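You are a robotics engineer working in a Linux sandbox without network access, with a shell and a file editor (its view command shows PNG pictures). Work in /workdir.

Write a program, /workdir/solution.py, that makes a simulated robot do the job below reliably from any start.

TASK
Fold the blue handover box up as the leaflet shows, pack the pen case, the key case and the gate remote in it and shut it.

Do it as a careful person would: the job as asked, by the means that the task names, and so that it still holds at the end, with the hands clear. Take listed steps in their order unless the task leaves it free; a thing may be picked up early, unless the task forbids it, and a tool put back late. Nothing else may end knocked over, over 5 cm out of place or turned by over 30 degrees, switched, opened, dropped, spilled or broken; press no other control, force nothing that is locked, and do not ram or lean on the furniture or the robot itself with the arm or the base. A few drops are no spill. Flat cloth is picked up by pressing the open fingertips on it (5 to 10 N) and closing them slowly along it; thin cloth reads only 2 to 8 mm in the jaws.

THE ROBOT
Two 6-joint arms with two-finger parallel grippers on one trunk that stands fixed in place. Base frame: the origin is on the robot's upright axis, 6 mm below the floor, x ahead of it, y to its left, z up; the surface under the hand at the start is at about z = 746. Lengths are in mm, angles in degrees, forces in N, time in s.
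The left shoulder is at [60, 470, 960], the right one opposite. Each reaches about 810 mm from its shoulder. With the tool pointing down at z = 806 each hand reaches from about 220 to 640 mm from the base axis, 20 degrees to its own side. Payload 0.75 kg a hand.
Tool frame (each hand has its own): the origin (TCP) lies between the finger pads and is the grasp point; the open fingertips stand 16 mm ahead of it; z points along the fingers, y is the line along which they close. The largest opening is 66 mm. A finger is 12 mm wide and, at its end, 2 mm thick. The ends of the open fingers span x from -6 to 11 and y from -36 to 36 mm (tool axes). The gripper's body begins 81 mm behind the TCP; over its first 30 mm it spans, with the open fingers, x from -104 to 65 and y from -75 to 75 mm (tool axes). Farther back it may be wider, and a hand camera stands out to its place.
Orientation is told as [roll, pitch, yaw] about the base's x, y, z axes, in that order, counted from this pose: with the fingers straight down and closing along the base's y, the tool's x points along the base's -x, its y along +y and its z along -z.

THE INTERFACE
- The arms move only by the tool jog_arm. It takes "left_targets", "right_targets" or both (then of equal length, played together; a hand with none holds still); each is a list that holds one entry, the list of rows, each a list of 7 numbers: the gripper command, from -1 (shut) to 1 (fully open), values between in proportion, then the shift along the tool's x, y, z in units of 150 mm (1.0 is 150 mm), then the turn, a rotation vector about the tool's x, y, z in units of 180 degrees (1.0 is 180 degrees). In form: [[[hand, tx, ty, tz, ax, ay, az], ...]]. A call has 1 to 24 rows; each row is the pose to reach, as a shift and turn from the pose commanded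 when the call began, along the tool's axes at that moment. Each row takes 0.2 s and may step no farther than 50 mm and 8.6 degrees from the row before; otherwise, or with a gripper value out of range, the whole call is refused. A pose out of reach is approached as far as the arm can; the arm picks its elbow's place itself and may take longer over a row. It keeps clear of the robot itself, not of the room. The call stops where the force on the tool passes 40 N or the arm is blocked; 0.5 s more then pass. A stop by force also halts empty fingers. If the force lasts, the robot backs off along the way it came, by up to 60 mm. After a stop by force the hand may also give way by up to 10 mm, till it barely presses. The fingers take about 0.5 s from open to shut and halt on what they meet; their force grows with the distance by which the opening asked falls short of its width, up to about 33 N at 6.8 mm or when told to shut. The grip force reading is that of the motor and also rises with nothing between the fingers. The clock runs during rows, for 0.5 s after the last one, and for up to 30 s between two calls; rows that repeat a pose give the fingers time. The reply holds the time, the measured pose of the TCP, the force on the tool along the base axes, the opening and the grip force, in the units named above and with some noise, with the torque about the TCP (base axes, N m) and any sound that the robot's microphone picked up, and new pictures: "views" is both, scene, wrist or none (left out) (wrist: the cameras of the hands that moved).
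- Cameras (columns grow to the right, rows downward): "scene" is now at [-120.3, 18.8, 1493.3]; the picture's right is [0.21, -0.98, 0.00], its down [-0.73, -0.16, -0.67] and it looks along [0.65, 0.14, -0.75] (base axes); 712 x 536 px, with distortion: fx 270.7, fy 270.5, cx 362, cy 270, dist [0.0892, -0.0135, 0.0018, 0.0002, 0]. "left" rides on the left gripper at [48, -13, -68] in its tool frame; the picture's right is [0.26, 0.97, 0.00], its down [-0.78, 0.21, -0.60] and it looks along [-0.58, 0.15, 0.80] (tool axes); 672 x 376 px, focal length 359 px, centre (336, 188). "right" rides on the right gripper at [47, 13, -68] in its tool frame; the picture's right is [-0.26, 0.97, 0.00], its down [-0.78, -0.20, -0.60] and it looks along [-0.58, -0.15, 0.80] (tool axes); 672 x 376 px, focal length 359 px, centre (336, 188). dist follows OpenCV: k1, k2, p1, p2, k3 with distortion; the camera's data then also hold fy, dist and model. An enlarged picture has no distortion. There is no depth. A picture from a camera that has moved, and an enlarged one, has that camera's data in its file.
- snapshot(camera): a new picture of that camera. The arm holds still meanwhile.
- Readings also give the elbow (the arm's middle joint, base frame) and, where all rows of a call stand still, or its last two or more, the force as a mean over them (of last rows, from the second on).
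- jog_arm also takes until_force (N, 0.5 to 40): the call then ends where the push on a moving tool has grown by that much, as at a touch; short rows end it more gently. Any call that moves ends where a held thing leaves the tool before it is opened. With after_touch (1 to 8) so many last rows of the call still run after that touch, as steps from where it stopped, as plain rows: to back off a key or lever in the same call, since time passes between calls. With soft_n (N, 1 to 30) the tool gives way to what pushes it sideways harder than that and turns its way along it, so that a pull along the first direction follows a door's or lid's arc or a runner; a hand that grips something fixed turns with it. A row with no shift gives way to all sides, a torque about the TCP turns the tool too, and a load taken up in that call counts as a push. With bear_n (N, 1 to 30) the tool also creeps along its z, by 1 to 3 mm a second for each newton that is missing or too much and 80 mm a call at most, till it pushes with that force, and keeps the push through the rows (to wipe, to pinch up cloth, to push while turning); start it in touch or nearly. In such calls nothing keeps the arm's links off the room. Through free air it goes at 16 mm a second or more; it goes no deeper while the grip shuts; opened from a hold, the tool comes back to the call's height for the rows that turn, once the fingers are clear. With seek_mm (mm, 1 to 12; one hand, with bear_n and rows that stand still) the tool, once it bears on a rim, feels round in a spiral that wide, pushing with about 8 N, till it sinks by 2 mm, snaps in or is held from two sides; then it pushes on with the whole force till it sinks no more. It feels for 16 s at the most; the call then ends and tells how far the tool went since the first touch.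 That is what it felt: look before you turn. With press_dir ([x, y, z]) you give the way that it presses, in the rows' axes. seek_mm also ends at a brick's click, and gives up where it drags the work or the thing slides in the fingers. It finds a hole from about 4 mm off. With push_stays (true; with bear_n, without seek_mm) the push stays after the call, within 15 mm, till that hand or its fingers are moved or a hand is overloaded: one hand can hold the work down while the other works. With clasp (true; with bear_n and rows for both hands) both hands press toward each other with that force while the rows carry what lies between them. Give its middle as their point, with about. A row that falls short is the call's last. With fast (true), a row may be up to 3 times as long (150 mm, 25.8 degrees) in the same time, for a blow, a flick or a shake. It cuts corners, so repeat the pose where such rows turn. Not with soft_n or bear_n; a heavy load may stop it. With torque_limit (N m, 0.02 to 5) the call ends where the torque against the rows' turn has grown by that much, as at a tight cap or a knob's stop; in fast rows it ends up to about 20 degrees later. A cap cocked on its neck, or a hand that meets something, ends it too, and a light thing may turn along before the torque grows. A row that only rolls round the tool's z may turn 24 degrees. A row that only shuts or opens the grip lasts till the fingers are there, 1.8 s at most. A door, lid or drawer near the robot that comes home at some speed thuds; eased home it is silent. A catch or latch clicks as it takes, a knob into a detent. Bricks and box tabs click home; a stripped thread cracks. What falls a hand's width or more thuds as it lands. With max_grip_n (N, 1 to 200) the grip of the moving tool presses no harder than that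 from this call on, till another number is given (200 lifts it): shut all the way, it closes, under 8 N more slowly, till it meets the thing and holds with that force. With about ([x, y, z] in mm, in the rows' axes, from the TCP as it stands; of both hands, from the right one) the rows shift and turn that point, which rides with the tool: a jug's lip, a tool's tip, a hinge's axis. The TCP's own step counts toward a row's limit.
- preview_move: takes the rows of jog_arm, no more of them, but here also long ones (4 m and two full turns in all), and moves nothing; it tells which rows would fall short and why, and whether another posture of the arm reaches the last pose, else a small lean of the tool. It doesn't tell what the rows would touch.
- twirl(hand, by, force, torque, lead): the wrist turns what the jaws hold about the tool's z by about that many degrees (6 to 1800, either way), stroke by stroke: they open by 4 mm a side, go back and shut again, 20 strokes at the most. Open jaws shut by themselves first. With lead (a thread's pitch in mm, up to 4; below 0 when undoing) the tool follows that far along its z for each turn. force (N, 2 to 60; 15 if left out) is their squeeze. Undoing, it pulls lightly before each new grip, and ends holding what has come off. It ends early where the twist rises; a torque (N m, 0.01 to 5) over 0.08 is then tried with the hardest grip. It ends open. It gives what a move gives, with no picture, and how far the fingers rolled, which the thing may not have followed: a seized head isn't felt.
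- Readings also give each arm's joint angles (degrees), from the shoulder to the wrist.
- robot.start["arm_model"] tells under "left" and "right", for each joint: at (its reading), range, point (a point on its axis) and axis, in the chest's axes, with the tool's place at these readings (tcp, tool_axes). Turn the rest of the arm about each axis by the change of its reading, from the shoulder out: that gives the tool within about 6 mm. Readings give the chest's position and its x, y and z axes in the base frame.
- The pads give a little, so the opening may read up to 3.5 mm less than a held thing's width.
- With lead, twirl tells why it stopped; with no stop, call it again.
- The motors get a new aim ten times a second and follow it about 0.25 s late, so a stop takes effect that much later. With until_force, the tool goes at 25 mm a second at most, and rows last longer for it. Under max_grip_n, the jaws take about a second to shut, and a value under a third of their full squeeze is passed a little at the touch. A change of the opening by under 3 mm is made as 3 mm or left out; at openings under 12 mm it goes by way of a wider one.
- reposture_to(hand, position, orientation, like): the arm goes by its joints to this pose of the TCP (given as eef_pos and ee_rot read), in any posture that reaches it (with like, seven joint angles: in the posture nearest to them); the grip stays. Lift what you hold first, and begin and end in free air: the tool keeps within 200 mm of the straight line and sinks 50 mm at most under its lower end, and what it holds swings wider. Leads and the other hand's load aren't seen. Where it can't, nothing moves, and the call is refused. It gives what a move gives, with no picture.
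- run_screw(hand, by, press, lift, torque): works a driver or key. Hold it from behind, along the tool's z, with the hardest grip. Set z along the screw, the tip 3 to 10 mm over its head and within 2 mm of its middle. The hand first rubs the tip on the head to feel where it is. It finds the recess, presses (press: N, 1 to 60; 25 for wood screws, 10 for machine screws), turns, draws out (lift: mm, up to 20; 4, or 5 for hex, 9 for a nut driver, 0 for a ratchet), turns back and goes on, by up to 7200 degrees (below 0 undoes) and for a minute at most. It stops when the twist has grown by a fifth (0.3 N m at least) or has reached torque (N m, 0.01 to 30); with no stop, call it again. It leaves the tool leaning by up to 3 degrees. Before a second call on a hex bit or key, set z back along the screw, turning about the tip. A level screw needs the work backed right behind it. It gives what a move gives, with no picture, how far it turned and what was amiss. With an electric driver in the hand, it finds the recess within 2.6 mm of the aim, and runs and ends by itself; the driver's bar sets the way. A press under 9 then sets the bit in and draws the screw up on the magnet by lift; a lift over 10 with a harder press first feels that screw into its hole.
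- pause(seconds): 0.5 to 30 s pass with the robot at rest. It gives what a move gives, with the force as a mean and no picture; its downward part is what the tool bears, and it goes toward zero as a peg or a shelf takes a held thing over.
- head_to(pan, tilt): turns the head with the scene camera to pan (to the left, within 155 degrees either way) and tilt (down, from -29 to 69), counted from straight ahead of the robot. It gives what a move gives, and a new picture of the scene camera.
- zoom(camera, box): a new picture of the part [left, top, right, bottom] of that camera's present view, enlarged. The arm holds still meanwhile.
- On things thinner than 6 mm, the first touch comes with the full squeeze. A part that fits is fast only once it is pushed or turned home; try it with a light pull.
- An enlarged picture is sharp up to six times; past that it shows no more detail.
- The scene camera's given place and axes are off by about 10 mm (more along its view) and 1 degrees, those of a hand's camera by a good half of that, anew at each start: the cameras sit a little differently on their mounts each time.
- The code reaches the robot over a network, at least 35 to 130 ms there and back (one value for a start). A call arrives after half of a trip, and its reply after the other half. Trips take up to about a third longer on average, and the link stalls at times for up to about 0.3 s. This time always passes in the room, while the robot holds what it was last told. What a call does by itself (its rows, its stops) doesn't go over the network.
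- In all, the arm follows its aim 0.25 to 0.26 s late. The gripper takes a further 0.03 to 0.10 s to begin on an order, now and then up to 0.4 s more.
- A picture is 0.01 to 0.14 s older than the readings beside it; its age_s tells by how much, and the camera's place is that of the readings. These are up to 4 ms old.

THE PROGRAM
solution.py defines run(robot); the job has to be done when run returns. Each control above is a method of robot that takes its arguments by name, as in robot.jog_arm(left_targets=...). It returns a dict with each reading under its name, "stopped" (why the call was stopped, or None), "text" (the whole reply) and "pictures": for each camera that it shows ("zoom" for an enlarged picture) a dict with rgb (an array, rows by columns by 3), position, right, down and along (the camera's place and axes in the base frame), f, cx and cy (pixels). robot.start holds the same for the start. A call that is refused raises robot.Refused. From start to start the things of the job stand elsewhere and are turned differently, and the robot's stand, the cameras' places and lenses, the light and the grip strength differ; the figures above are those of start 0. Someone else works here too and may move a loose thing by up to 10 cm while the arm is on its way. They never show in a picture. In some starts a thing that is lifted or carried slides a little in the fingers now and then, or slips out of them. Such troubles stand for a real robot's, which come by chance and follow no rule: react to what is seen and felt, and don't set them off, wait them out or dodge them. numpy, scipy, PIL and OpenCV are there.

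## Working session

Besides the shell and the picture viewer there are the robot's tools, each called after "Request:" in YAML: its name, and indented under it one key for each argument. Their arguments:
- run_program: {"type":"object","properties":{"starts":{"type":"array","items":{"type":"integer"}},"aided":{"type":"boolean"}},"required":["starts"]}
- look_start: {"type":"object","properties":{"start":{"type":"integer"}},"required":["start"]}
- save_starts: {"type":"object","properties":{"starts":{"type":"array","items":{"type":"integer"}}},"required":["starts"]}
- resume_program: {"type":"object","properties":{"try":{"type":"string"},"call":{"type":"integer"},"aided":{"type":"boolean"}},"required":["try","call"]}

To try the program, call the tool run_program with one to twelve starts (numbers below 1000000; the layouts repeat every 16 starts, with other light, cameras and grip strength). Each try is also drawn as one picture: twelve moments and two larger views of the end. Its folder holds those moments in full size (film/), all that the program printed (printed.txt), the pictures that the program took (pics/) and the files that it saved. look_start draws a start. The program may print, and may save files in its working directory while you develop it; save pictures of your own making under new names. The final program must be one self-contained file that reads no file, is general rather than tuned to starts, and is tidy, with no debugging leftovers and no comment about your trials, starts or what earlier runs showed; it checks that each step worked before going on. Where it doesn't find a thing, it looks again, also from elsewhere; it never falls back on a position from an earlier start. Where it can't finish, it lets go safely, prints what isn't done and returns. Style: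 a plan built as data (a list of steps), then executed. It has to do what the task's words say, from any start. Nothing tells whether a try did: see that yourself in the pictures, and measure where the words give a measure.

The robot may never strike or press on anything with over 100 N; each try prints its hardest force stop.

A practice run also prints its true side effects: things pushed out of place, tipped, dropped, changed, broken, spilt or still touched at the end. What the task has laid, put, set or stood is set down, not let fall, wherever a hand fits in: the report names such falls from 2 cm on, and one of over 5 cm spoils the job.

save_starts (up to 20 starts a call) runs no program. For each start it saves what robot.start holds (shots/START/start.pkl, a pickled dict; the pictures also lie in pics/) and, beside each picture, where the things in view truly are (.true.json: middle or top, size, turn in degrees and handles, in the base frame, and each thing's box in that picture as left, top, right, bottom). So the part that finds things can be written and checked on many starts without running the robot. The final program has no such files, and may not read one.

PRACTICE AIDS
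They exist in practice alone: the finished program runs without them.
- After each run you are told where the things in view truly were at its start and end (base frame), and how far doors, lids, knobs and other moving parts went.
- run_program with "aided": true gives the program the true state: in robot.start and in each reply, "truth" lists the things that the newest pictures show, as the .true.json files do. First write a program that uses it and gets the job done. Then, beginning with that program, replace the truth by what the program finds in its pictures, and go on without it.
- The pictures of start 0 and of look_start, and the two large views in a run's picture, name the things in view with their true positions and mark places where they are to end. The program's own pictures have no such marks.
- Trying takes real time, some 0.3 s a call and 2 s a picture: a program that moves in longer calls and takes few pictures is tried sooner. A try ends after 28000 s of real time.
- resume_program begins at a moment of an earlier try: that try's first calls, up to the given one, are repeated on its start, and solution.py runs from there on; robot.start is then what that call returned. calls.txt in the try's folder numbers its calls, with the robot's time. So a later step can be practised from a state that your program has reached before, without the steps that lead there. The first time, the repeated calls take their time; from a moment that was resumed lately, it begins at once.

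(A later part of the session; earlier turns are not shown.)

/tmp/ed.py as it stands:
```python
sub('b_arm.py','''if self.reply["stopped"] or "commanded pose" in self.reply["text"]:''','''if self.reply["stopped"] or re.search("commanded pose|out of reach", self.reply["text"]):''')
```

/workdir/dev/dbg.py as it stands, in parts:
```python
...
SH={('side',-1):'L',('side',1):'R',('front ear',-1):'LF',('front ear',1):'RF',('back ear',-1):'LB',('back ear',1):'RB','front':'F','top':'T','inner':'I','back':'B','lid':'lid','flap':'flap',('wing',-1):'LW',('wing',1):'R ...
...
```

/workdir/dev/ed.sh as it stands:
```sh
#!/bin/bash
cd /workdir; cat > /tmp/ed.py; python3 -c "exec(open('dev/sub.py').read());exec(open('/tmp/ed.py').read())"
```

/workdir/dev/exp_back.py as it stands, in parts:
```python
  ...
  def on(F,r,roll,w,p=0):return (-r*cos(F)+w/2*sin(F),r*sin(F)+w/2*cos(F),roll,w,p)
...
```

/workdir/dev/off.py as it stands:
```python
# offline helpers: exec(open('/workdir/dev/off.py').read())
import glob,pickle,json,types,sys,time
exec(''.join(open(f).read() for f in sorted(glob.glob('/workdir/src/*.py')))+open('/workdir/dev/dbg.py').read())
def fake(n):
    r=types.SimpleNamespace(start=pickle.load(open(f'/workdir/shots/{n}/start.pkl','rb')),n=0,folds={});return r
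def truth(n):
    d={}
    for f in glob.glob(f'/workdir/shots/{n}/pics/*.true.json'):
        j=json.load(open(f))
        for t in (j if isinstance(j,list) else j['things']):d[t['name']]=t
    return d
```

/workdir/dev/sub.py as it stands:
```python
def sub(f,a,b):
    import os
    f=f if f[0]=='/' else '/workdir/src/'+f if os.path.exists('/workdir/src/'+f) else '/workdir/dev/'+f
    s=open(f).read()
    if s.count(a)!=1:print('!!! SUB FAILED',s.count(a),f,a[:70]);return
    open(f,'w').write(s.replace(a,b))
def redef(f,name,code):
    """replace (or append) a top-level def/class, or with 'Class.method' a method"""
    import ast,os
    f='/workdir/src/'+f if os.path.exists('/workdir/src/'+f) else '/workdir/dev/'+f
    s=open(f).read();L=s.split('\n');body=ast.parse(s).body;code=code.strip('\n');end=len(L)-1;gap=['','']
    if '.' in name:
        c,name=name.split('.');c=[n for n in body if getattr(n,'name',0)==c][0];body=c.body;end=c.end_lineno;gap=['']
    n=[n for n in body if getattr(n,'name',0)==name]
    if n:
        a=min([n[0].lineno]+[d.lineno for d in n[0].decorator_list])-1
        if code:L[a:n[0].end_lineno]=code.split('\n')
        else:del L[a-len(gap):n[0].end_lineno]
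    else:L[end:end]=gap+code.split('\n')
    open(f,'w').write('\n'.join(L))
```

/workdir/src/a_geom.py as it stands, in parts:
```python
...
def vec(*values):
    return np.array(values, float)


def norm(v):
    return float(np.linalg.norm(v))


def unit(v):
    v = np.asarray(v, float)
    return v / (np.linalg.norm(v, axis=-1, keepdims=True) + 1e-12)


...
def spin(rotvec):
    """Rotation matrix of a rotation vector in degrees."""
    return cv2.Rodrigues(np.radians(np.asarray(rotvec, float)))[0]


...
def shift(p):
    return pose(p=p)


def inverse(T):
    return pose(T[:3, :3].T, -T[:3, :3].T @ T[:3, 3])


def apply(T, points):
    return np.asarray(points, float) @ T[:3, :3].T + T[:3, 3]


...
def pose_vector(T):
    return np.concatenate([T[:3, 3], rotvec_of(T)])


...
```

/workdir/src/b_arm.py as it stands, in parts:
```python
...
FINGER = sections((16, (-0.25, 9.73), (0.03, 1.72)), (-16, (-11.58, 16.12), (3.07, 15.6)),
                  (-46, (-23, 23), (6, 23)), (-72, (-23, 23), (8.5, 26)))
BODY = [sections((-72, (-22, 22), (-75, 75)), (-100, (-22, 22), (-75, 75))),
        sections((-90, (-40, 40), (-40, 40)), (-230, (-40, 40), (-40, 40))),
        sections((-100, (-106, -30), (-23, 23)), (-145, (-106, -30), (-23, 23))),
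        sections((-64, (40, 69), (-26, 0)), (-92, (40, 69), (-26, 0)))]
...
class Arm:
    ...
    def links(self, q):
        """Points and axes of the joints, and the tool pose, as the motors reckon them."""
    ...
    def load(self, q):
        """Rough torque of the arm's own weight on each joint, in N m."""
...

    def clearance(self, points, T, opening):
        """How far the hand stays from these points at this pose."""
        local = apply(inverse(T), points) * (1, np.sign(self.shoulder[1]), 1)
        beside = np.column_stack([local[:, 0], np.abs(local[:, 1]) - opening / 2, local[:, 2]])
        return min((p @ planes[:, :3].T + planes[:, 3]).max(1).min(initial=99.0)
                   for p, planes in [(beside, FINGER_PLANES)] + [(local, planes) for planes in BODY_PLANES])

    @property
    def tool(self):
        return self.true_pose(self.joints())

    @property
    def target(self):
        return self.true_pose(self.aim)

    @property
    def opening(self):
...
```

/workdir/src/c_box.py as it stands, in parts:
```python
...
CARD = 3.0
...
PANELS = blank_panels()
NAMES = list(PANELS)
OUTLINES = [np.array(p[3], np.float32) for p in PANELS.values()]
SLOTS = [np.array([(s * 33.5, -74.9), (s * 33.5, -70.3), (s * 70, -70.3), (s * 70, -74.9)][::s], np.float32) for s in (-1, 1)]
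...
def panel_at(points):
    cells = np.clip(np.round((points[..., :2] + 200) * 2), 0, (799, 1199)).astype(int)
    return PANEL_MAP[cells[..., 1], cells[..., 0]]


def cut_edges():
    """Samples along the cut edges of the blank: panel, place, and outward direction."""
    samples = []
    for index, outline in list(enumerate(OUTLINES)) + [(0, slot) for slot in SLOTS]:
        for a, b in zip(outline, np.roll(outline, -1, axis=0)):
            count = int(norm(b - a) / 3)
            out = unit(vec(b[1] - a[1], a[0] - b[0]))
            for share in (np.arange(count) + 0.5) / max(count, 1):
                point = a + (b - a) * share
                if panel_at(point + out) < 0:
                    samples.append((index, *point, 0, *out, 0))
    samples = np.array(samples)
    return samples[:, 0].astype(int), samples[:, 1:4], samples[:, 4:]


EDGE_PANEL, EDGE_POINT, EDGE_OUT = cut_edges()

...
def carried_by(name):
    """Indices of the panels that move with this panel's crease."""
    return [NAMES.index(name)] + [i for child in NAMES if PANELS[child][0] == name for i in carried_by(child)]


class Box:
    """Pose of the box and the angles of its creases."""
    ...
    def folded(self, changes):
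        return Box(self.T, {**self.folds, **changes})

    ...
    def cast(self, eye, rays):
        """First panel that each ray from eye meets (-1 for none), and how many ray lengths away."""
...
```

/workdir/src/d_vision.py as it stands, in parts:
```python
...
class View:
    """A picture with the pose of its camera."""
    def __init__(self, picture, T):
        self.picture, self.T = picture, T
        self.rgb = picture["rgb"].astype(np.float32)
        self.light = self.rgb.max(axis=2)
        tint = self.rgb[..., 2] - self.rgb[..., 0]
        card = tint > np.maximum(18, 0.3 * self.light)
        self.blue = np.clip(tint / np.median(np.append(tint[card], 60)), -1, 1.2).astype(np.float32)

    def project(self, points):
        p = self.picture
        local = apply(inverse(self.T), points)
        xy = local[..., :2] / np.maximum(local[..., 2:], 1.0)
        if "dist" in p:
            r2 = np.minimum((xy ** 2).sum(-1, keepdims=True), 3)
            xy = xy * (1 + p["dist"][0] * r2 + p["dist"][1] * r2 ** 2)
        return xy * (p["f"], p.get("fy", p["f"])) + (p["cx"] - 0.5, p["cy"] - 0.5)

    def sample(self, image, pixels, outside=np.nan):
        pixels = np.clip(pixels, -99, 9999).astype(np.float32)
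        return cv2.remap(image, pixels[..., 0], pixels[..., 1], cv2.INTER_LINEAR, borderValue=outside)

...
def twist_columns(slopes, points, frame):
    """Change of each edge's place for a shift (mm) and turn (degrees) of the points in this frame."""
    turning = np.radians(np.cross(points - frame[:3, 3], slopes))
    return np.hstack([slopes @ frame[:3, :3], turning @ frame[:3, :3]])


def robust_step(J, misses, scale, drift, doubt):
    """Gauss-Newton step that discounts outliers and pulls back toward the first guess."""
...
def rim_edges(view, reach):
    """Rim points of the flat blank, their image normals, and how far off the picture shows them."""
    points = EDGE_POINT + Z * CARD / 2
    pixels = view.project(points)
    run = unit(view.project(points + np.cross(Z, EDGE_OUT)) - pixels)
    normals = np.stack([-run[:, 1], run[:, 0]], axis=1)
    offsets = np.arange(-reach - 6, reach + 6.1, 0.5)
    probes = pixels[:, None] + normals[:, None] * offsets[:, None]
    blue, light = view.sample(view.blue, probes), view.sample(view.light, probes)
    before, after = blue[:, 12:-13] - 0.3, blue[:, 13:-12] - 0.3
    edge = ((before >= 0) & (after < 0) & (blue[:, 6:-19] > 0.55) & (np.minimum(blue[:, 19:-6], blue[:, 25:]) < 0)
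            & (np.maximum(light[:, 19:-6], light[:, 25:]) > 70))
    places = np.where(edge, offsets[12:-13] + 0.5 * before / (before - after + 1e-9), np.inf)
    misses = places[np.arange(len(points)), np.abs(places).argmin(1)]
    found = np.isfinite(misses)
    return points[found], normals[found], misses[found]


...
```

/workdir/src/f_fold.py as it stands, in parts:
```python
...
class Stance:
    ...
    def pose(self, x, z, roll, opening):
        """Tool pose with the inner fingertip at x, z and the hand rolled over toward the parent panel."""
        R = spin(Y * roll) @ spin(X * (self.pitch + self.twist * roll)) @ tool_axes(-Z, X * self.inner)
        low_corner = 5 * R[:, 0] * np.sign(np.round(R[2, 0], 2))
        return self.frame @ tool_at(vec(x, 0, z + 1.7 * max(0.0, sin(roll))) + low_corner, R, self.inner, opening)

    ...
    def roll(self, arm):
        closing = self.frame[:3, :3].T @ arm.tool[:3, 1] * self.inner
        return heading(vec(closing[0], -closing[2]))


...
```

View /workdir/pics/m.png

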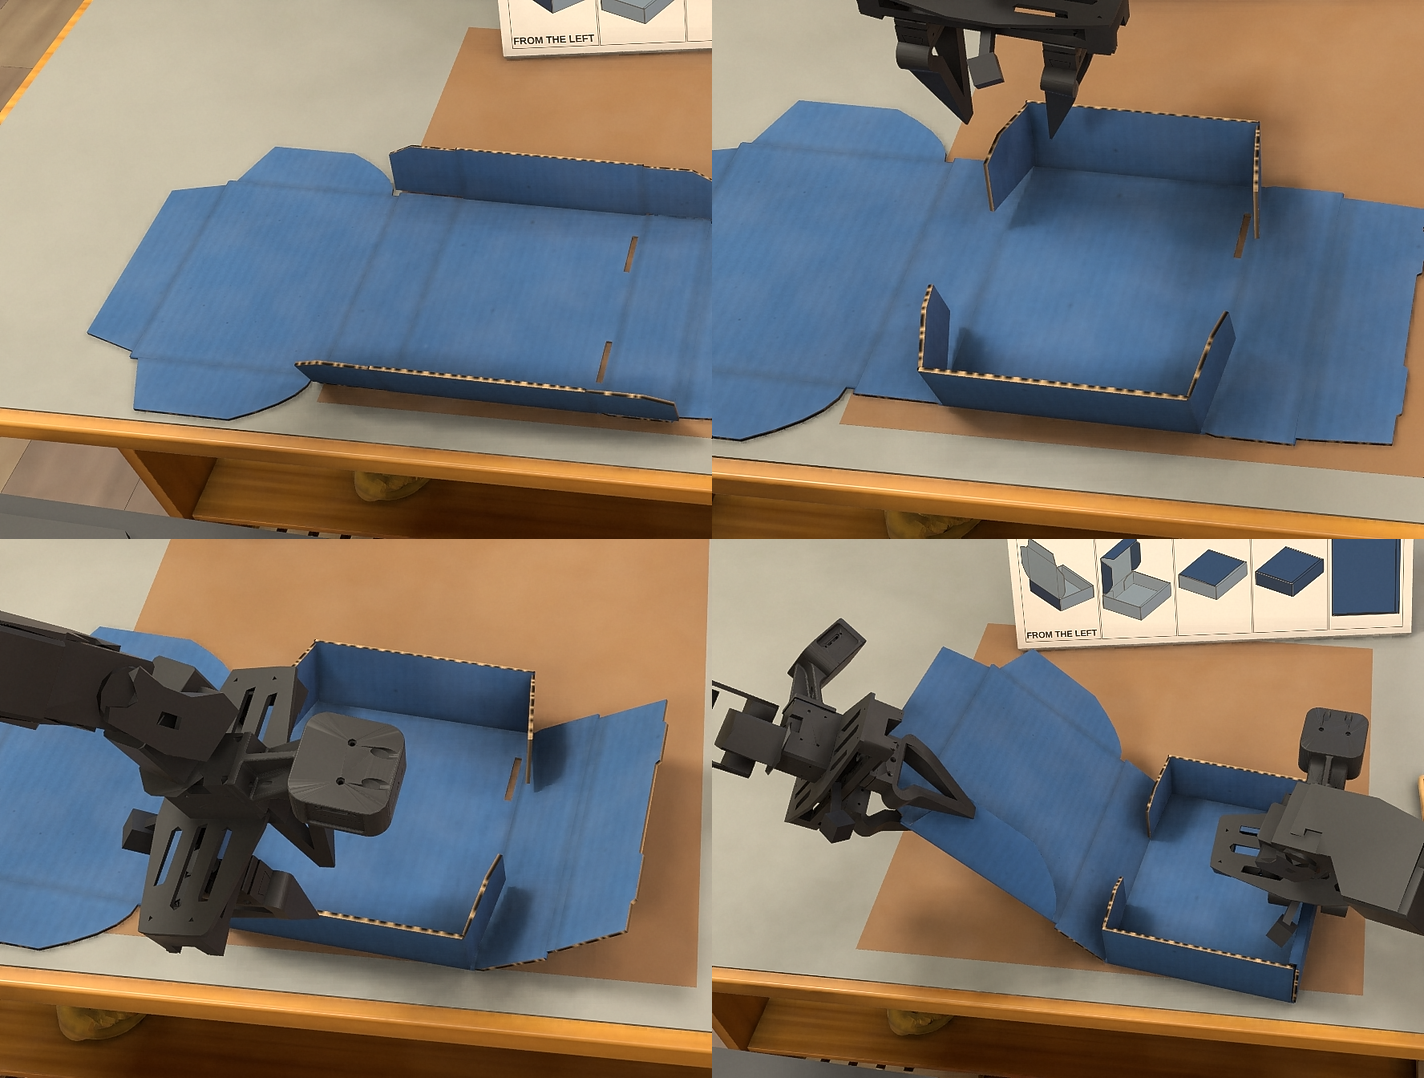

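```bash
cd /workdir && bash dev/ed.sh <<'E'
redef('src/c_box.py','cut_edges','''def edge_samples():
    """Samples along the outlines: panel, whether the card is cut there, place, and outward direction."""
    samples = []
    for index, outline in list(enumerate(OUTLINES)) + [(0, slot) for slot in SLOTS]:
        for a, b in zip(outline, np.roll(outline, -1, axis=0)):
            count = int(norm(b - a) / 3)
            out = unit(vec(b[1] - a[1], a[0] - b[0]))
            for share in (np.arange(count) + 0.5) / max(count, 1):
                point = a + (b - a) * share
                samples.append((index, panel_at(point + out) < 0, *point, 0, *out, 0))
    samples = np.array(samples)
    return samples[:, 0].astype(int), samples[:, 1] > 0, samples[:, 2:5], samples[:, 5:]
''')
sub('src/c_box.py','EDGE_PANEL, EDGE_POINT, EDGE_OUT = cut_edges()','EDGE_PANEL, EDGE_CUT, EDGE_POINT, EDGE_OUT = edge_samples()')
sub('src/d_vision.py','points = EDGE_POINT + Z * CARD / 2','points = EDGE_POINT[EDGE_CUT] + Z * CARD / 2')
sub('src/d_vision.py','np.cross(Z, EDGE_OUT))','np.cross(Z, EDGE_OUT[EDGE_CUT]))')
sub('src/d_vision.py','''        self.blue = np.clip(tint / np.median(np.append(tint[card], 60)), -1, 1.2).astype(np.float32)
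''','''        self.blue = np.clip(tint / np.median(np.append(tint[card], 60)), -1, 1.2).astype(np.float32)
        hue = tint / (self.rgb[..., 2] + self.rgb[..., 0] + 20)
        self.card = (hue / np.median(np.append(hue[card], 0.38))).astype(np.float32)
        self.hidden = np.zeros(hue.shape, np.float32)

    def hide(self, solids):
        """Leave out what these convex solids cover."""
        for corners in solids:
            hull = cv2.convexHull(np.clip(self.project(corners), -9999, 9999).astype(np.int32))
            cv2.fillConvexPoly(self.hidden, hull, 1)
        self.hidden = cv2.dilate(self.hidden, np.ones((int(self.picture["f"] / 70),) * 2))
''')
sub('src/b_arm.py','''    @property
    def tool(self):''','''    def solids(self):
        """Corners of the convex parts of the hand and the arm as they stand."""
        T, joints = self.tool, self.links(self.joints() + self.offsets)[0] + self.base
        fingers = [(FINGER + Y * self.opening / 2) * (1, finger, 1) for finger in (1, -1)]
        hand = [apply(T, part * (1, np.sign(self.shoulder[1]), 1)) for part in fingers + BODY]
        ball = 58 * unit(np.mgrid[-1:2, -1:2, -1:2].reshape(3, -1).T)
        return hand + [np.vstack([joints[j] + ball, joints[j + 1] + ball]) for j in (1, 2)]

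    @property
    def tool(self):''')
E
cat >> src/d_vision.py <<'E'


class Edges:
    """The edges of the box at which a picture should turn from blue to something else."""

    def __init__(self, view, box, panels=range(len(NAMES))):
        chosen = np.flatnonzero(np.isin(EDGE_PANEL, list(panels)))
        panel, cut, eye = EDGE_PANEL[chosen], EDGE_CUT[chosen], view.T[:3, 3]
        frames = np.array(list(box.frames().values()))[panel]
        points = np.einsum("nij,nj->ni", frames[:, :3, :3], EDGE_POINT[chosen]) + frames[:, :3, 3]
        out, face = np.einsum("nij,nj->ni", frames[:, :3, :3], EDGE_OUT[chosen]), frames[:, :3, 2]
        face = face * np.sign(((eye - points) * face).sum(1, keepdims=True))
        across = np.cross(np.cross(face, out), unit(eye - points))
        length, across = np.linalg.norm(across, axis=1), unit(across)
        points = points + np.where(cut[:, None], face, across) * CARD / 2
        hits, depths = box.cast(eye, np.vstack([points - 2.5 * across, points + 2 * across]) - eye)
        (inside, outside), depth = hits.reshape(2, -1), depths[len(points):]
        striped = cut & ((face * across).sum(1) < -0.4) & (depth > 1)
        pixels = view.project(points)
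        keep = (inside == panel) & ((outside < 0) | striped) & (view.sample(view.hidden, pixels[None], 1)[0] < 0.1)
        self.view, self.panel, self.points, self.pixels, self.length = view, panel[keep], points[keep], pixels[keep], length[keep]
        run = (view.project(points + np.cross(face, out)) - pixels)[keep]
        self.normals = unit(np.stack([-run[:, 1], run[:, 0]], axis=1))

    def crossings(self, reach):
        """For each pixel step along the normals, the offset at which the blue ends there, or infinity."""
        offsets = np.arange(-reach - 2, reach + 1.1)
        if not len(self.points):
            return np.zeros((0, 2 * reach + 1))
        card = self.view.sample(self.view.card, self.pixels[:, None] + self.normals[:, None] * offsets[:, None]) - 0.4
        before, after = card[:, 2:-1], card[:, 3:]
        return np.where((before >= 0) & (after < 0) & (card[:, :-3] > 0.1), offsets[2:-1] + before / (before - after + 1e-9), np.inf)

    def misses(self, reach):
        places = self.crossings(reach)
        return places[np.arange(len(places)), np.abs(places).argmin(1)]

    def score(self, slack):
        """Length of edge that is where it should be, less a part of the length that is not."""
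        return float(self.length @ (np.exp(-(self.misses(int(2 * slack)) / slack) ** 2) - 0.3))


def slid(view, box, panels):
    """The box shifted and turned on the table to where these panels fit best."""
    edges, reach = Edges(view, box, panels), 70
    near = cv2.distanceTransform(np.isinf(edges.crossings(reach)).astype(np.uint8).reshape(1, -1), cv2.DIST_L1, 3)
    if near is None:
        return box
    votes = np.pad(np.exp(-(near.reshape(len(edges.points), -1) / 3) ** 2), ((0, 0), (1, 1)))
    J = twist_columns(view.slopes(edges.points, edges.normals), edges.points, box.T)[:, [0, 1, 5]]
    moves = np.mgrid[-27:28:3, -27:28:3, -10:11].reshape(3, -1).T
    places = np.clip(np.round(J @ moves.T) + reach + 1, 0, 2 * reach + 2).astype(int)
    x, y, yaw = moves[(edges.length @ np.take_along_axis(votes, places, axis=1)).argmax()]
    return Box(box.T @ pose(spin(Z * yaw), (x, y, 0)), box.folds)


def refined(view, box, panels, doubts, reaches):
    """Fit the box's place and its creases to the edges of these panels; doubts tell how far each crease may give."""
    drift = np.zeros(2 + len(NAMES))
    for reach in reaches:
        edges, frames = Edges(view, box, panels), box.frames()
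        misses, slopes = edges.misses(reach), view.slopes(edges.points, edges.normals)
        columns = list(twist_columns(slopes, edges.points, box.T)[:, [0, 1, 5]].T)
        for name in NAMES[1:]:
            turning = twist_columns(slopes, edges.points, frames[name] @ shift(vec(*PANELS[name][1], 0)))[:, 3:]
            columns.append(turning @ PANELS[name][2] * np.isin(edges.panel, carried_by(name)))
        found = np.isfinite(misses)
        step = robust_step(np.transpose(columns)[found], misses[found], max(0.7, reach / 5), drift, np.append((10, 10, 4), doubts))[0]
        drift += step
        box = Box(box.T @ pose(spin(Z * step[2]), (*step[:2], 0)), {name: box.folds[name] + turn for name, turn in zip(NAMES[1:], step[3:])})
    return box


def track(view, box, loose):
    """The box as the picture shows it. loose gives a range of angles for each crease that was worked on."""
    def settled(open_names):
        return set(range(len(NAMES))).difference(*map(carried_by, open_names))

    waiting = [name for name in NAMES if name in loose]
    doubts = [6.0 if name in loose else 1.5 if box.folds[name] else 1e-9 for name in NAMES[1:]]
    flat = {name: 0.0 for name, doubt in zip(NAMES[1:], doubts) if doubt < 1}
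    box = refined(view, slid(view, box, settled(waiting)), settled(waiting), doubts, (8, 5, 3))
    while waiting:
        name = waiting.pop(0)
        panels = settled(waiting).intersection(carried_by(name))
        choices = [box.folded({name: angle}) for angle in np.arange(loose[name][0], loose[name][1] + 1, 3.0)]
        box = max(choices, key=lambda choice: Edges(view, choice, panels).score(4))
        box = refined(view, box, settled(waiting), doubts, (8, 4))
    return refined(view, box, settled(()), doubts, (4, 3)).folded(flat)
E
cat > dev/trk.py <<'E'
exec(open('/workdir/dev/off.py').read())
def paint(v,box):
    im=np.ascontiguousarray(v.picture['rgb'][...,::-1]);im[v.hidden>0,1]//=2
    e=Edges(v,box);m=e.misses(4)
    for p,k in zip(e.pixels,m):cv2.circle(im,(int(p[0]*8),int(p[1]*8)),9,(0,255,0) if abs(k)<1.5 else (0,0,255),-1,cv2.LINE_AA,3)
    return im
def mont(ims,cols,w,out='/workdir/pics/m.png'):
    ims=[cv2.resize(i,(w,int(w*ims[0].shape[0]/ims[0].shape[1])),interpolation=cv2.INTER_AREA) for i in ims];ims+=[ims[0]*0]*(-len(ims)%cols)
    cv2.imwrite(out,np.vstack([np.hstack(ims[i:i+cols]) for i in range(0,len(ims),cols)]))
E
python3 - <<'E'
exec(open('/workdir/dev/trk.py').read())
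cell=load(fake(0),'080_start0/state_u.pkl');rng=np.random.default_rng(0);ims=[]
for f in sorted(glob.glob('runs/*/my/*.pkl')):
    d=pickle.load(open(f,'rb'))
    if d[1][2,3]<1400 or int(f[5:8])<37 or len(d[6][0])<3 or d[5]['tilt']>1:continue
    if not re.search('sides|done|_c\.|_d\.|free|off|squeezed|grip|_V|ready|held|rest|over',f):continue
    v=View(d[0],d[1])
    for a,(T,w,q) in zip((cell.left,cell.right),d[6]):
        a.joints=lambda q=q:q;a.reply={a.side+'_opening':w}
    v.hide(cell.left.solids()+cell.right.solids())
    T=cell.W@pose(spin(Z*d[5]['yaw']),d[5]['centre']);T[2,3]=cell.box.T[2,3];tb=Box(T).folded({k:x if abs(x)>1.5 else 0 for k,x in d[4].items()})
    g=Box(T@pose(spin(Z*rng.uniform(-5,5)),(*rng.uniform(-15,15,2),0)),{k:x+rng.normal()*2*(x!=0) for k,x in tb.folds.items()})
    t=time.time();b=track(v,g,{});t=time.time()-t;e=Edges(v,b);m=e.misses(4)
    print(f[5:8],f[19:-4],f'{t:.2f}',pose_vector(inverse(T)@b.T)[[0,1,5]],len(m),f'{(abs(m)<1.5).mean():.2f}',' '.join(f"{SH[k]}{tb.folds[k]:.0f}{b.folds[k]-tb.folds[k]:+.0f}" for k in SH if abs(b.folds[k]-tb.folds[k])>2))
    ims.append(paint(v,b))
mont(ims[::max(1,len(ims)//9)][:9],3,520)
E
```

```text
Traceback (most recent call last):
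  File "<string>", line 1, in <module>
    exec(open('dev/sub.py').read());exec(open('/tmp/ed.py').read())
                                    ~~~~^^^^^^^^^^^^^^^^^^^^^^^^^^^
  File "<string>", line 1, in <module>
    exec(open('dev/sub.py').read());exec(open('/tmp/ed.py').read())
  File "<string>", line 11, in redef
FileNotFoundError: [Errno 2] No such file or directory: '/workdir/dev/src/c_box.py'
<stdin>:6: SyntaxWarning: invalid escape sequence '\.'
Traceback (most recent call last):
  File "<stdin>", line 10, in <module>
AttributeError: 'View' object has no attribute 'hide'
```

View /workdir/pics/m.png

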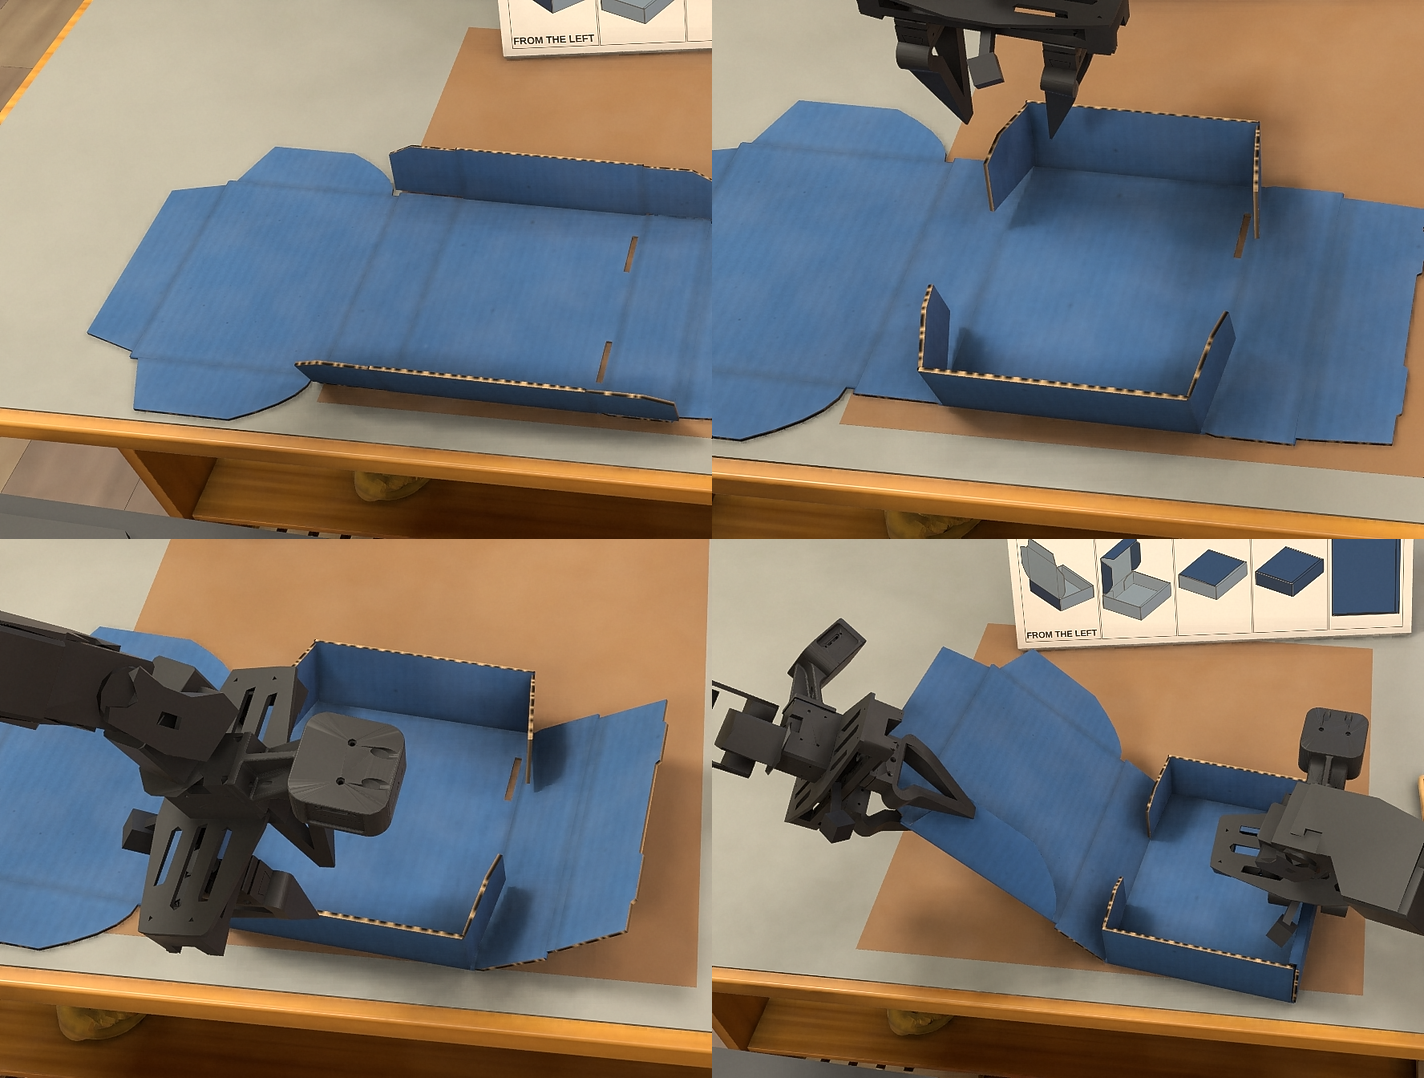

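```bash
cd /workdir && cat dev/sub.py dev/ed.sh && sed "s#'src/#'#" /tmp/ed.py > /tmp/ed2.py && bash dev/ed.sh < /tmp/ed2.py
cat > dev/trk1.py <<'E'
exec(open('/workdir/dev/trk.py').read())
cell=load(fake(0),'080_start0/state_u.pkl');rng=np.random.default_rng(0);ims=[]
for f in sorted(glob.glob('runs/*/my/*.pkl')):
    d=pickle.load(open(f,'rb'))
    if d[1][2,3]<1400 or int(f[5:8])<37 or len(d[6][0])<3 or d[5]['tilt']>1:continue
    if not re.search(r'sides|done|_c\.|_d\.|free|off|squeezed|grip|_V|ready|rest',f):continue
    v=View(d[0],d[1])
    for a,(T,w,q) in zip((cell.left,cell.right),d[6]):
        a.joints=lambda q=q:q;a.reply={a.side+'_opening':w}
    v.hide(cell.left.solids()+cell.right.solids())
    T=cell.W@pose(spin(Z*d[5]['yaw']),d[5]['centre']);T[2,3]=cell.box.T[2,3];tb=Box(T).folded({k:x if abs(x)>1.5 else 0 for k,x in d[4].items()})
    g=Box(T@pose(spin(Z*rng.uniform(-5,5)),(*rng.uniform(-15,15,2),0)),{k:x+rng.normal()*2*(x!=0) for k,x in tb.folds.items()})
    t=time.time();b=track(v,g,{});t=time.time()-t;e=Edges(v,b);m=e.misses(4)
    print(f[5:8],f[19:-4],f'{t:.2f}',pose_vector(inverse(T)@b.T)[[0,1,5]],len(m),f'{(abs(m)<1.5).mean():.2f}',' '.join(f"{SH[k]}{tb.folds[k]:.0f}{b.folds[k]-tb.folds[k]:+.0f}" for k in SH if abs(b.folds[k]-tb.folds[k])>2))
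    ims.append(paint(v,b))
mont(ims[::max(1,len(ims)//9)][:9],3,520)
E
python3 dev/trk1.py
```

```text
def sub(f,a,b):
    import os
    f=f if f[0]=='/' else '/workdir/src/'+f if os.path.exists('/workdir/src/'+f) else '/workdir/dev/'+f
    s=open(f).read()
    if s.count(a)!=1:print('!!! SUB FAILED',s.count(a),f,a[:70]);return
    open(f,'w').write(s.replace(a,b))
def redef(f,name,code):
    """replace (or append) a top-level def/class, or with 'Class.method' a method"""
    import ast,os
    f='/workdir/src/'+f if os.path.exists('/workdir/src/'+f) else '/workdir/dev/'+f
    s=open(f).read();L=s.split('\n');body=ast.parse(s).body;code=code.strip('\n');end=len(L)-1;gap=['','']
    if '.' in name:
        c,name=name.split('.');c=[n for n in body if getattr(n,'name',0)==c][0];body=c.body;end=c.end_lineno;gap=['']
    n=[n for n in body if getattr(n,'name',0)==name]
    if n:
        a=min([n[0].lineno]+[d.lineno for d in n[0].decorator_list])-1
        if code:L[a:n[0].end_lineno]=code.split('\n')
        else:del L[a-len(gap):n[0].end_lineno]
    else:L[end:end]=gap+code.split('\n')
    open(f,'w').write('\n'.join(L))
#!/bin/bash
cd /workdir; cat > /tmp/ed.py; python3 -c "exec(open('dev/sub.py').read());exec(open('/tmp/ed.py').read())"
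037 082_done 0.10 [0.2 0.2 0.1] 517 0.97 
037 109_done 0.05 [ 0.2  0.4 -0.2] 338 0.96 
037 113_sides 0.07 [-0.   0.1 -0.3] 492 0.98 
038 081_done 0.06 [-0.   0.6 -0.3] 506 0.97 
038 107_done 0.05 [0.5 0.1 0.2] 387 0.97 
038 111_sides 0.07 [ 0.4 -0.1  0.2] 521 0.97 
040 105_done 0.06 [ 0.8 -0.1  0.3] 491 0.97 
040 159_done 0.05 [ 1.3  0.1 -0.1] 390 0.90 
040 163_sides 0.07 [ 0.9 -0.3  0.1] 551 0.93 
041 186_done 0.06 [ 0.7  0.4 -0.1] 484 0.81 RF80-3
041 205_done 0.06 [ 0.6 -0.1 -0.3] 520 0.80 
042 214_done 0.06 [ 1.1 -0.3  0.4] 448 0.87 
042 238_done 0.05 [ 0.3  0.3 -0.3] 321 0.80 
042 261_done 0.07 [0.9 0.5 0.1] 480 0.81 RF81+3
042 282_done 0.06 [ 0.1  0.4 -0.3] 489 0.80 LB77+5
043 353_c 0.05 [ 0.3 -0.5  0.2] 360 0.83 
044 396_d 0.08 [ 0.3  0.3 -0. ] 523 0.87 RF81-6
045 374_c 0.06 [ 1.1  0.4 -0.2] 412 0.73 I92+2
045 418_d 0.05 [ 1.9 -0.8 -0.2] 363 0.92 
050 322_free 0.05 [ 0.4  0.1 -0.3] 337 0.74 
052 349_off 0.05 [ 1.3 -0.3  0.3] 388 0.94 T49+4
053 351_off 0.10 [ 0.3 -0.3 -0.2] 401 0.95 T35+3
073 721_off 0.07 [ 1.1 -0.4 -0.4] 261 0.77 RW90-2
076 733_off 0.05 [0.8 1.1 0.2] 363 0.42 R90-3 RF90+4 RB90-3 B86-2 lid46+3 flap83-2
077 736_off 0.05 [ 1.3  1.  -0.1] 284 0.71 RF90-3 RB90+3 I88+2 lid79-6 LW91+2 RW89+2
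078 711_V 0.05 [ 1.6 -0.9  0.3] 279 0.70 R89-3 RF90+3 F89-2 I90+2 LW92+2
079 719_V 0.05 [ 1.2 -0.8  0.3] 302 0.76 F89+4 T89+2 I90+3 flap60+4
079 723_ready 0.05 [ 1.2 -0.7  0.4] 339 0.79 R89-5 T89-4 I90-2 flap60+4 RW90+3
079 746_off 0.07 [ 1.6  1.  -0.5] 309 0.89 RF90+3 LB90-2 T89-8 B88+2 lid95+4
080 484_grip 0.05 [0.9 1.3 0.3] 227 0.82 LB86-3 F90+2 T92-4
080 506_squeezed 0.07 [1.  0.1 0.3] 434 0.89 LF90-2
080 518_grip 0.06 [1.1 0.1 0.3] 396 0.88 RF90-3 T92+3
080 540_squeezed 0.07 [ 1.2 -0.7  0.3] 422 0.91 
081 485_grip 0.06 [ 0.8 -0.3  0.4] 411 0.87 RF90-2 T92+3
081 504_squeezed 0.06 [ 1.3  1.  -0.8] 369 0.91 RF90-3 LB86+3 F90-4 T92+3 I88-2 LW152-2
```

View /workdir/pics/m.png

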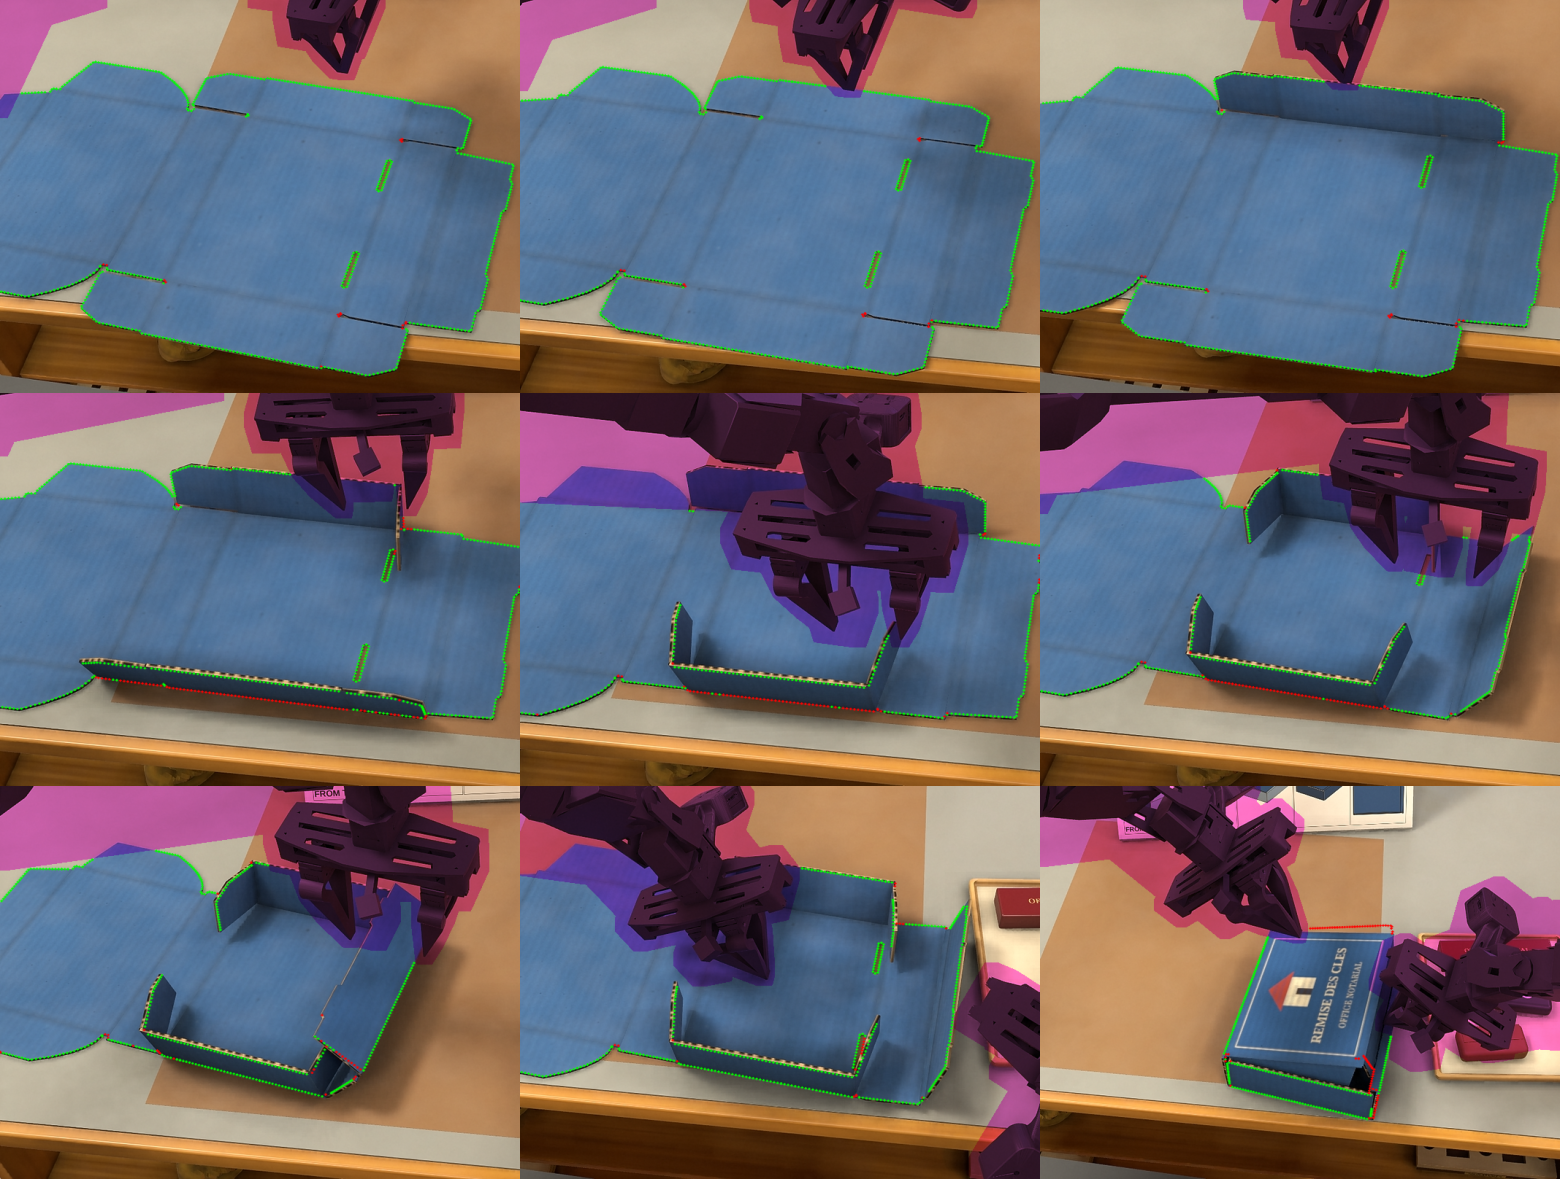

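```bash
cd /workdir && bash dev/ed.sh <<'E'
sub('b_arm.py','ball = 58 *','ball = 42 *')
redef('d_vision.py','Edges.__init__','''
    def __init__(self, view, box, panels=range(len(NAMES))):
        chosen = np.flatnonzero(np.isin(EDGE_PANEL, list(panels)))
        panel, eye = EDGE_PANEL[chosen], view.T[:3, 3]
        frames = np.array(list(box.frames().values()))[panel]
        middle = np.einsum("nij,nj->ni", frames[:, :3, :3], EDGE_POINT[chosen]) + frames[:, :3, 3]
        out, face = np.einsum("nij,nj->ni", frames[:, :3, :3], EDGE_OUT[chosen]), frames[:, :3, 2]
        face = face * np.sign(((eye - middle) * face).sum(1, keepdims=True))
        along = np.cross(face, out)
        across = np.cross(along, unit(eye - middle))
        length, across = np.linalg.norm(across, axis=1), unit(across)
        near, far = middle + face * CARD / 2, middle - face * CARD / 2
        hits, depths = box.cast(eye, np.vstack([near - 2.5 * across, near + 2 * across, far + 2.5 * across]) - eye)
        (inside, outside, beyond), behind = hits.reshape(3, -1), depths.reshape(3, -1) > 1
        striped = EDGE_CUT[chosen] & ((face * across).sum(1) < -0.5) & behind[1]
        backed = (inside == panel) | (striped & (inside >= 0) & behind[0])
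        points, along = np.vstack([near, far]), np.vstack([along, -along])
        pixels = view.project(points)
        keep = np.append(backed & ((outside < 0) | striped), striped & (beyond >= 0) & behind[2])
        keep &= view.sample(view.hidden, pixels[None], 1)[0] < 0.1
        self.view, self.points, self.pixels = view, points[keep], pixels[keep]
        self.panel, self.length = np.tile(panel, 2)[keep], np.tile(length, 2)[keep]
        run = (view.project(points + along) - pixels)[keep]
        self.normals = unit(np.stack([-run[:, 1], run[:, 0]], axis=1))
''')
sub('trk1.py',"b=track(v,g,{})","L={k:(max(0,x-50),x+50) for k,x in tb.folds.items() if x and rng.random()<.3};g=g.folded({k:l[0] for k,l in L.items()});b=track(v,g,L)")
sub('trk1.py','{SH[k]}{tb','{SH[k]}{\'*\'*(k in L)}{tb')
E
python3 dev/trk1.py
```

```text
037 082_done 0.14 [0.2 0.2 0.1] 525 0.97 
037 109_done 0.06 [ 0.2  0.4 -0.2] 356 0.96 
037 113_sides 0.10 [ 0.   0.1 -0.3] 493 0.98 
038 081_done 0.08 [-0.   0.6 -0.3] 507 0.97 
038 107_done 0.06 [0.5 0.1 0.2] 386 0.96 
038 111_sides 0.09 [ 0.4 -0.1  0.2] 522 0.96 
040 105_done 0.14 [ 0.8 -0.1  0.3] 490 0.96 
040 159_done 0.14 [ 1.3  0.1 -0.1] 442 0.88 
040 163_sides 0.09 [ 0.8 -0.3  0.1] 635 0.90 
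041 186_done 0.15 [ 1.   0.4 -0.1] 632 0.80 
041 205_done 0.14 [ 0.8 -0.1 -0.2] 702 0.77 
042 214_done 0.08 [ 1.1 -0.3  0.4] 523 0.82 
042 238_done 0.07 [ 0.3  0.3 -0.3] 452 0.78 
042 261_done 0.21 [0.9 0.5 0.1] 604 0.79 
042 282_done 0.19 [ 0.2  0.4 -0.3] 642 0.80 
043 353_c 0.28 [ 0.3 -0.4  0.2] 526 0.85 RF*80-50
044 396_d 0.20 [0.6 0.3 0. ] 589 0.79 I83+2
045 374_c 0.35 [ 1.1  1.1 -0.2] 616 0.80 RF80+4 T12+4 I*92-5
045 418_d 0.12 [ 1.8 -0.7 -0.2] 509 0.82 LF81+2 T10+3
050 322_free 0.09 [ 0.5  0.3 -0.3] 437 0.78 RB81+4
052 349_off 0.13 [ 1.2 -0.3  0.3] 522 0.88 T49+3
053 351_off 0.29 [ 0.3 -0.3 -0.2] 541 0.89 T35+2
073 721_off 0.23 [ 1.  -1.5 -0.4] 392 0.65 R90+2 LF90+3 RF*90-23 LB*89-14 RB*89-17 lid60-5 LW91+4
076 733_off 0.32 [ 0.6 -6.4  0.2] 453 0.35 RF*90-50 RB*90-14 F*90-5 T94-2 B86+3 flap83-3
077 736_off 0.48 [ 1.2  0.9 -0.1] 269 0.75 R*90-5 LF90+4 RF*90-50 LB*90+4 RB90-2 F90+4 T*91+6 LW*91-37 RW*89-44
078 711_V 0.23 [1.4 0.4 0.2] 394 0.72 RF90+3 LB90+3 I*90+8 RW90+2
079 719_V 0.34 [1.  0.6 0.3] 308 0.71 R89-2 LF90-2 RF90-3 RB90-3 F89-3 T*89-48 I*90-14 flap60+3 LW*92-51
079 723_ready 0.34 [ 1.  -0.   0.4] 347 0.68 R*89+16 RF*90-17 RB90-4 F*89-3 T89-5 I90-2 flap60+3 LW*92-51
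079 746_off 0.35 [ 1.4  1.  -0.5] 393 0.69 LF*90-4 RB*90-14 T89-2 RW*90-46
080 484_grip 0.05 [0.7 0.2 0.4] 312 0.76 
080 506_squeezed 0.28 [0.9 0.1 0.2] 527 0.83 RF*90-50 F90+3 I*88+5
080 518_grip 0.29 [1.  0.6 0.3] 484 0.87 RF90+2 T*92+7
080 540_squeezed 0.21 [ 1.  -0.7  0.2] 522 0.83 LF90+4 F90+4 I*88-29
081 485_grip 0.22 [ 0.7 -0.2  0.4] 521 0.81 RF*90-50 F90+4
081 504_squeezed 0.19 [ 1.   1.2 -0.8] 470 0.87 RF90-3 I88+3
```

```bash
cd /workdir && sed -e "s#r'sides|done.*rest'#r'282_done|396_d|484_grip|746_off'#" -e 's/rng.random()<.3/0/' -e 's/^mont.*/mont(ims,2,712)/' dev/trk1.py > /tmp/t.py && python3 /tmp/t.py
```

```text
042 282_done 0.14 [ 0.2  0.4 -0.3] 642 0.80 
044 396_d 0.09 [0.4 0.3 0. ] 590 0.79 
079 746_off 0.07 [ 1.4  1.1 -0.5] 387 0.76 RF90+4 RB90+3 I90+3 lid95+3 flap85+3 LW91+3
080 484_grip 0.06 [0.7 0.9 0.4] 307 0.75 LF90-2 LB86+2 RB86+2 F90-4
```

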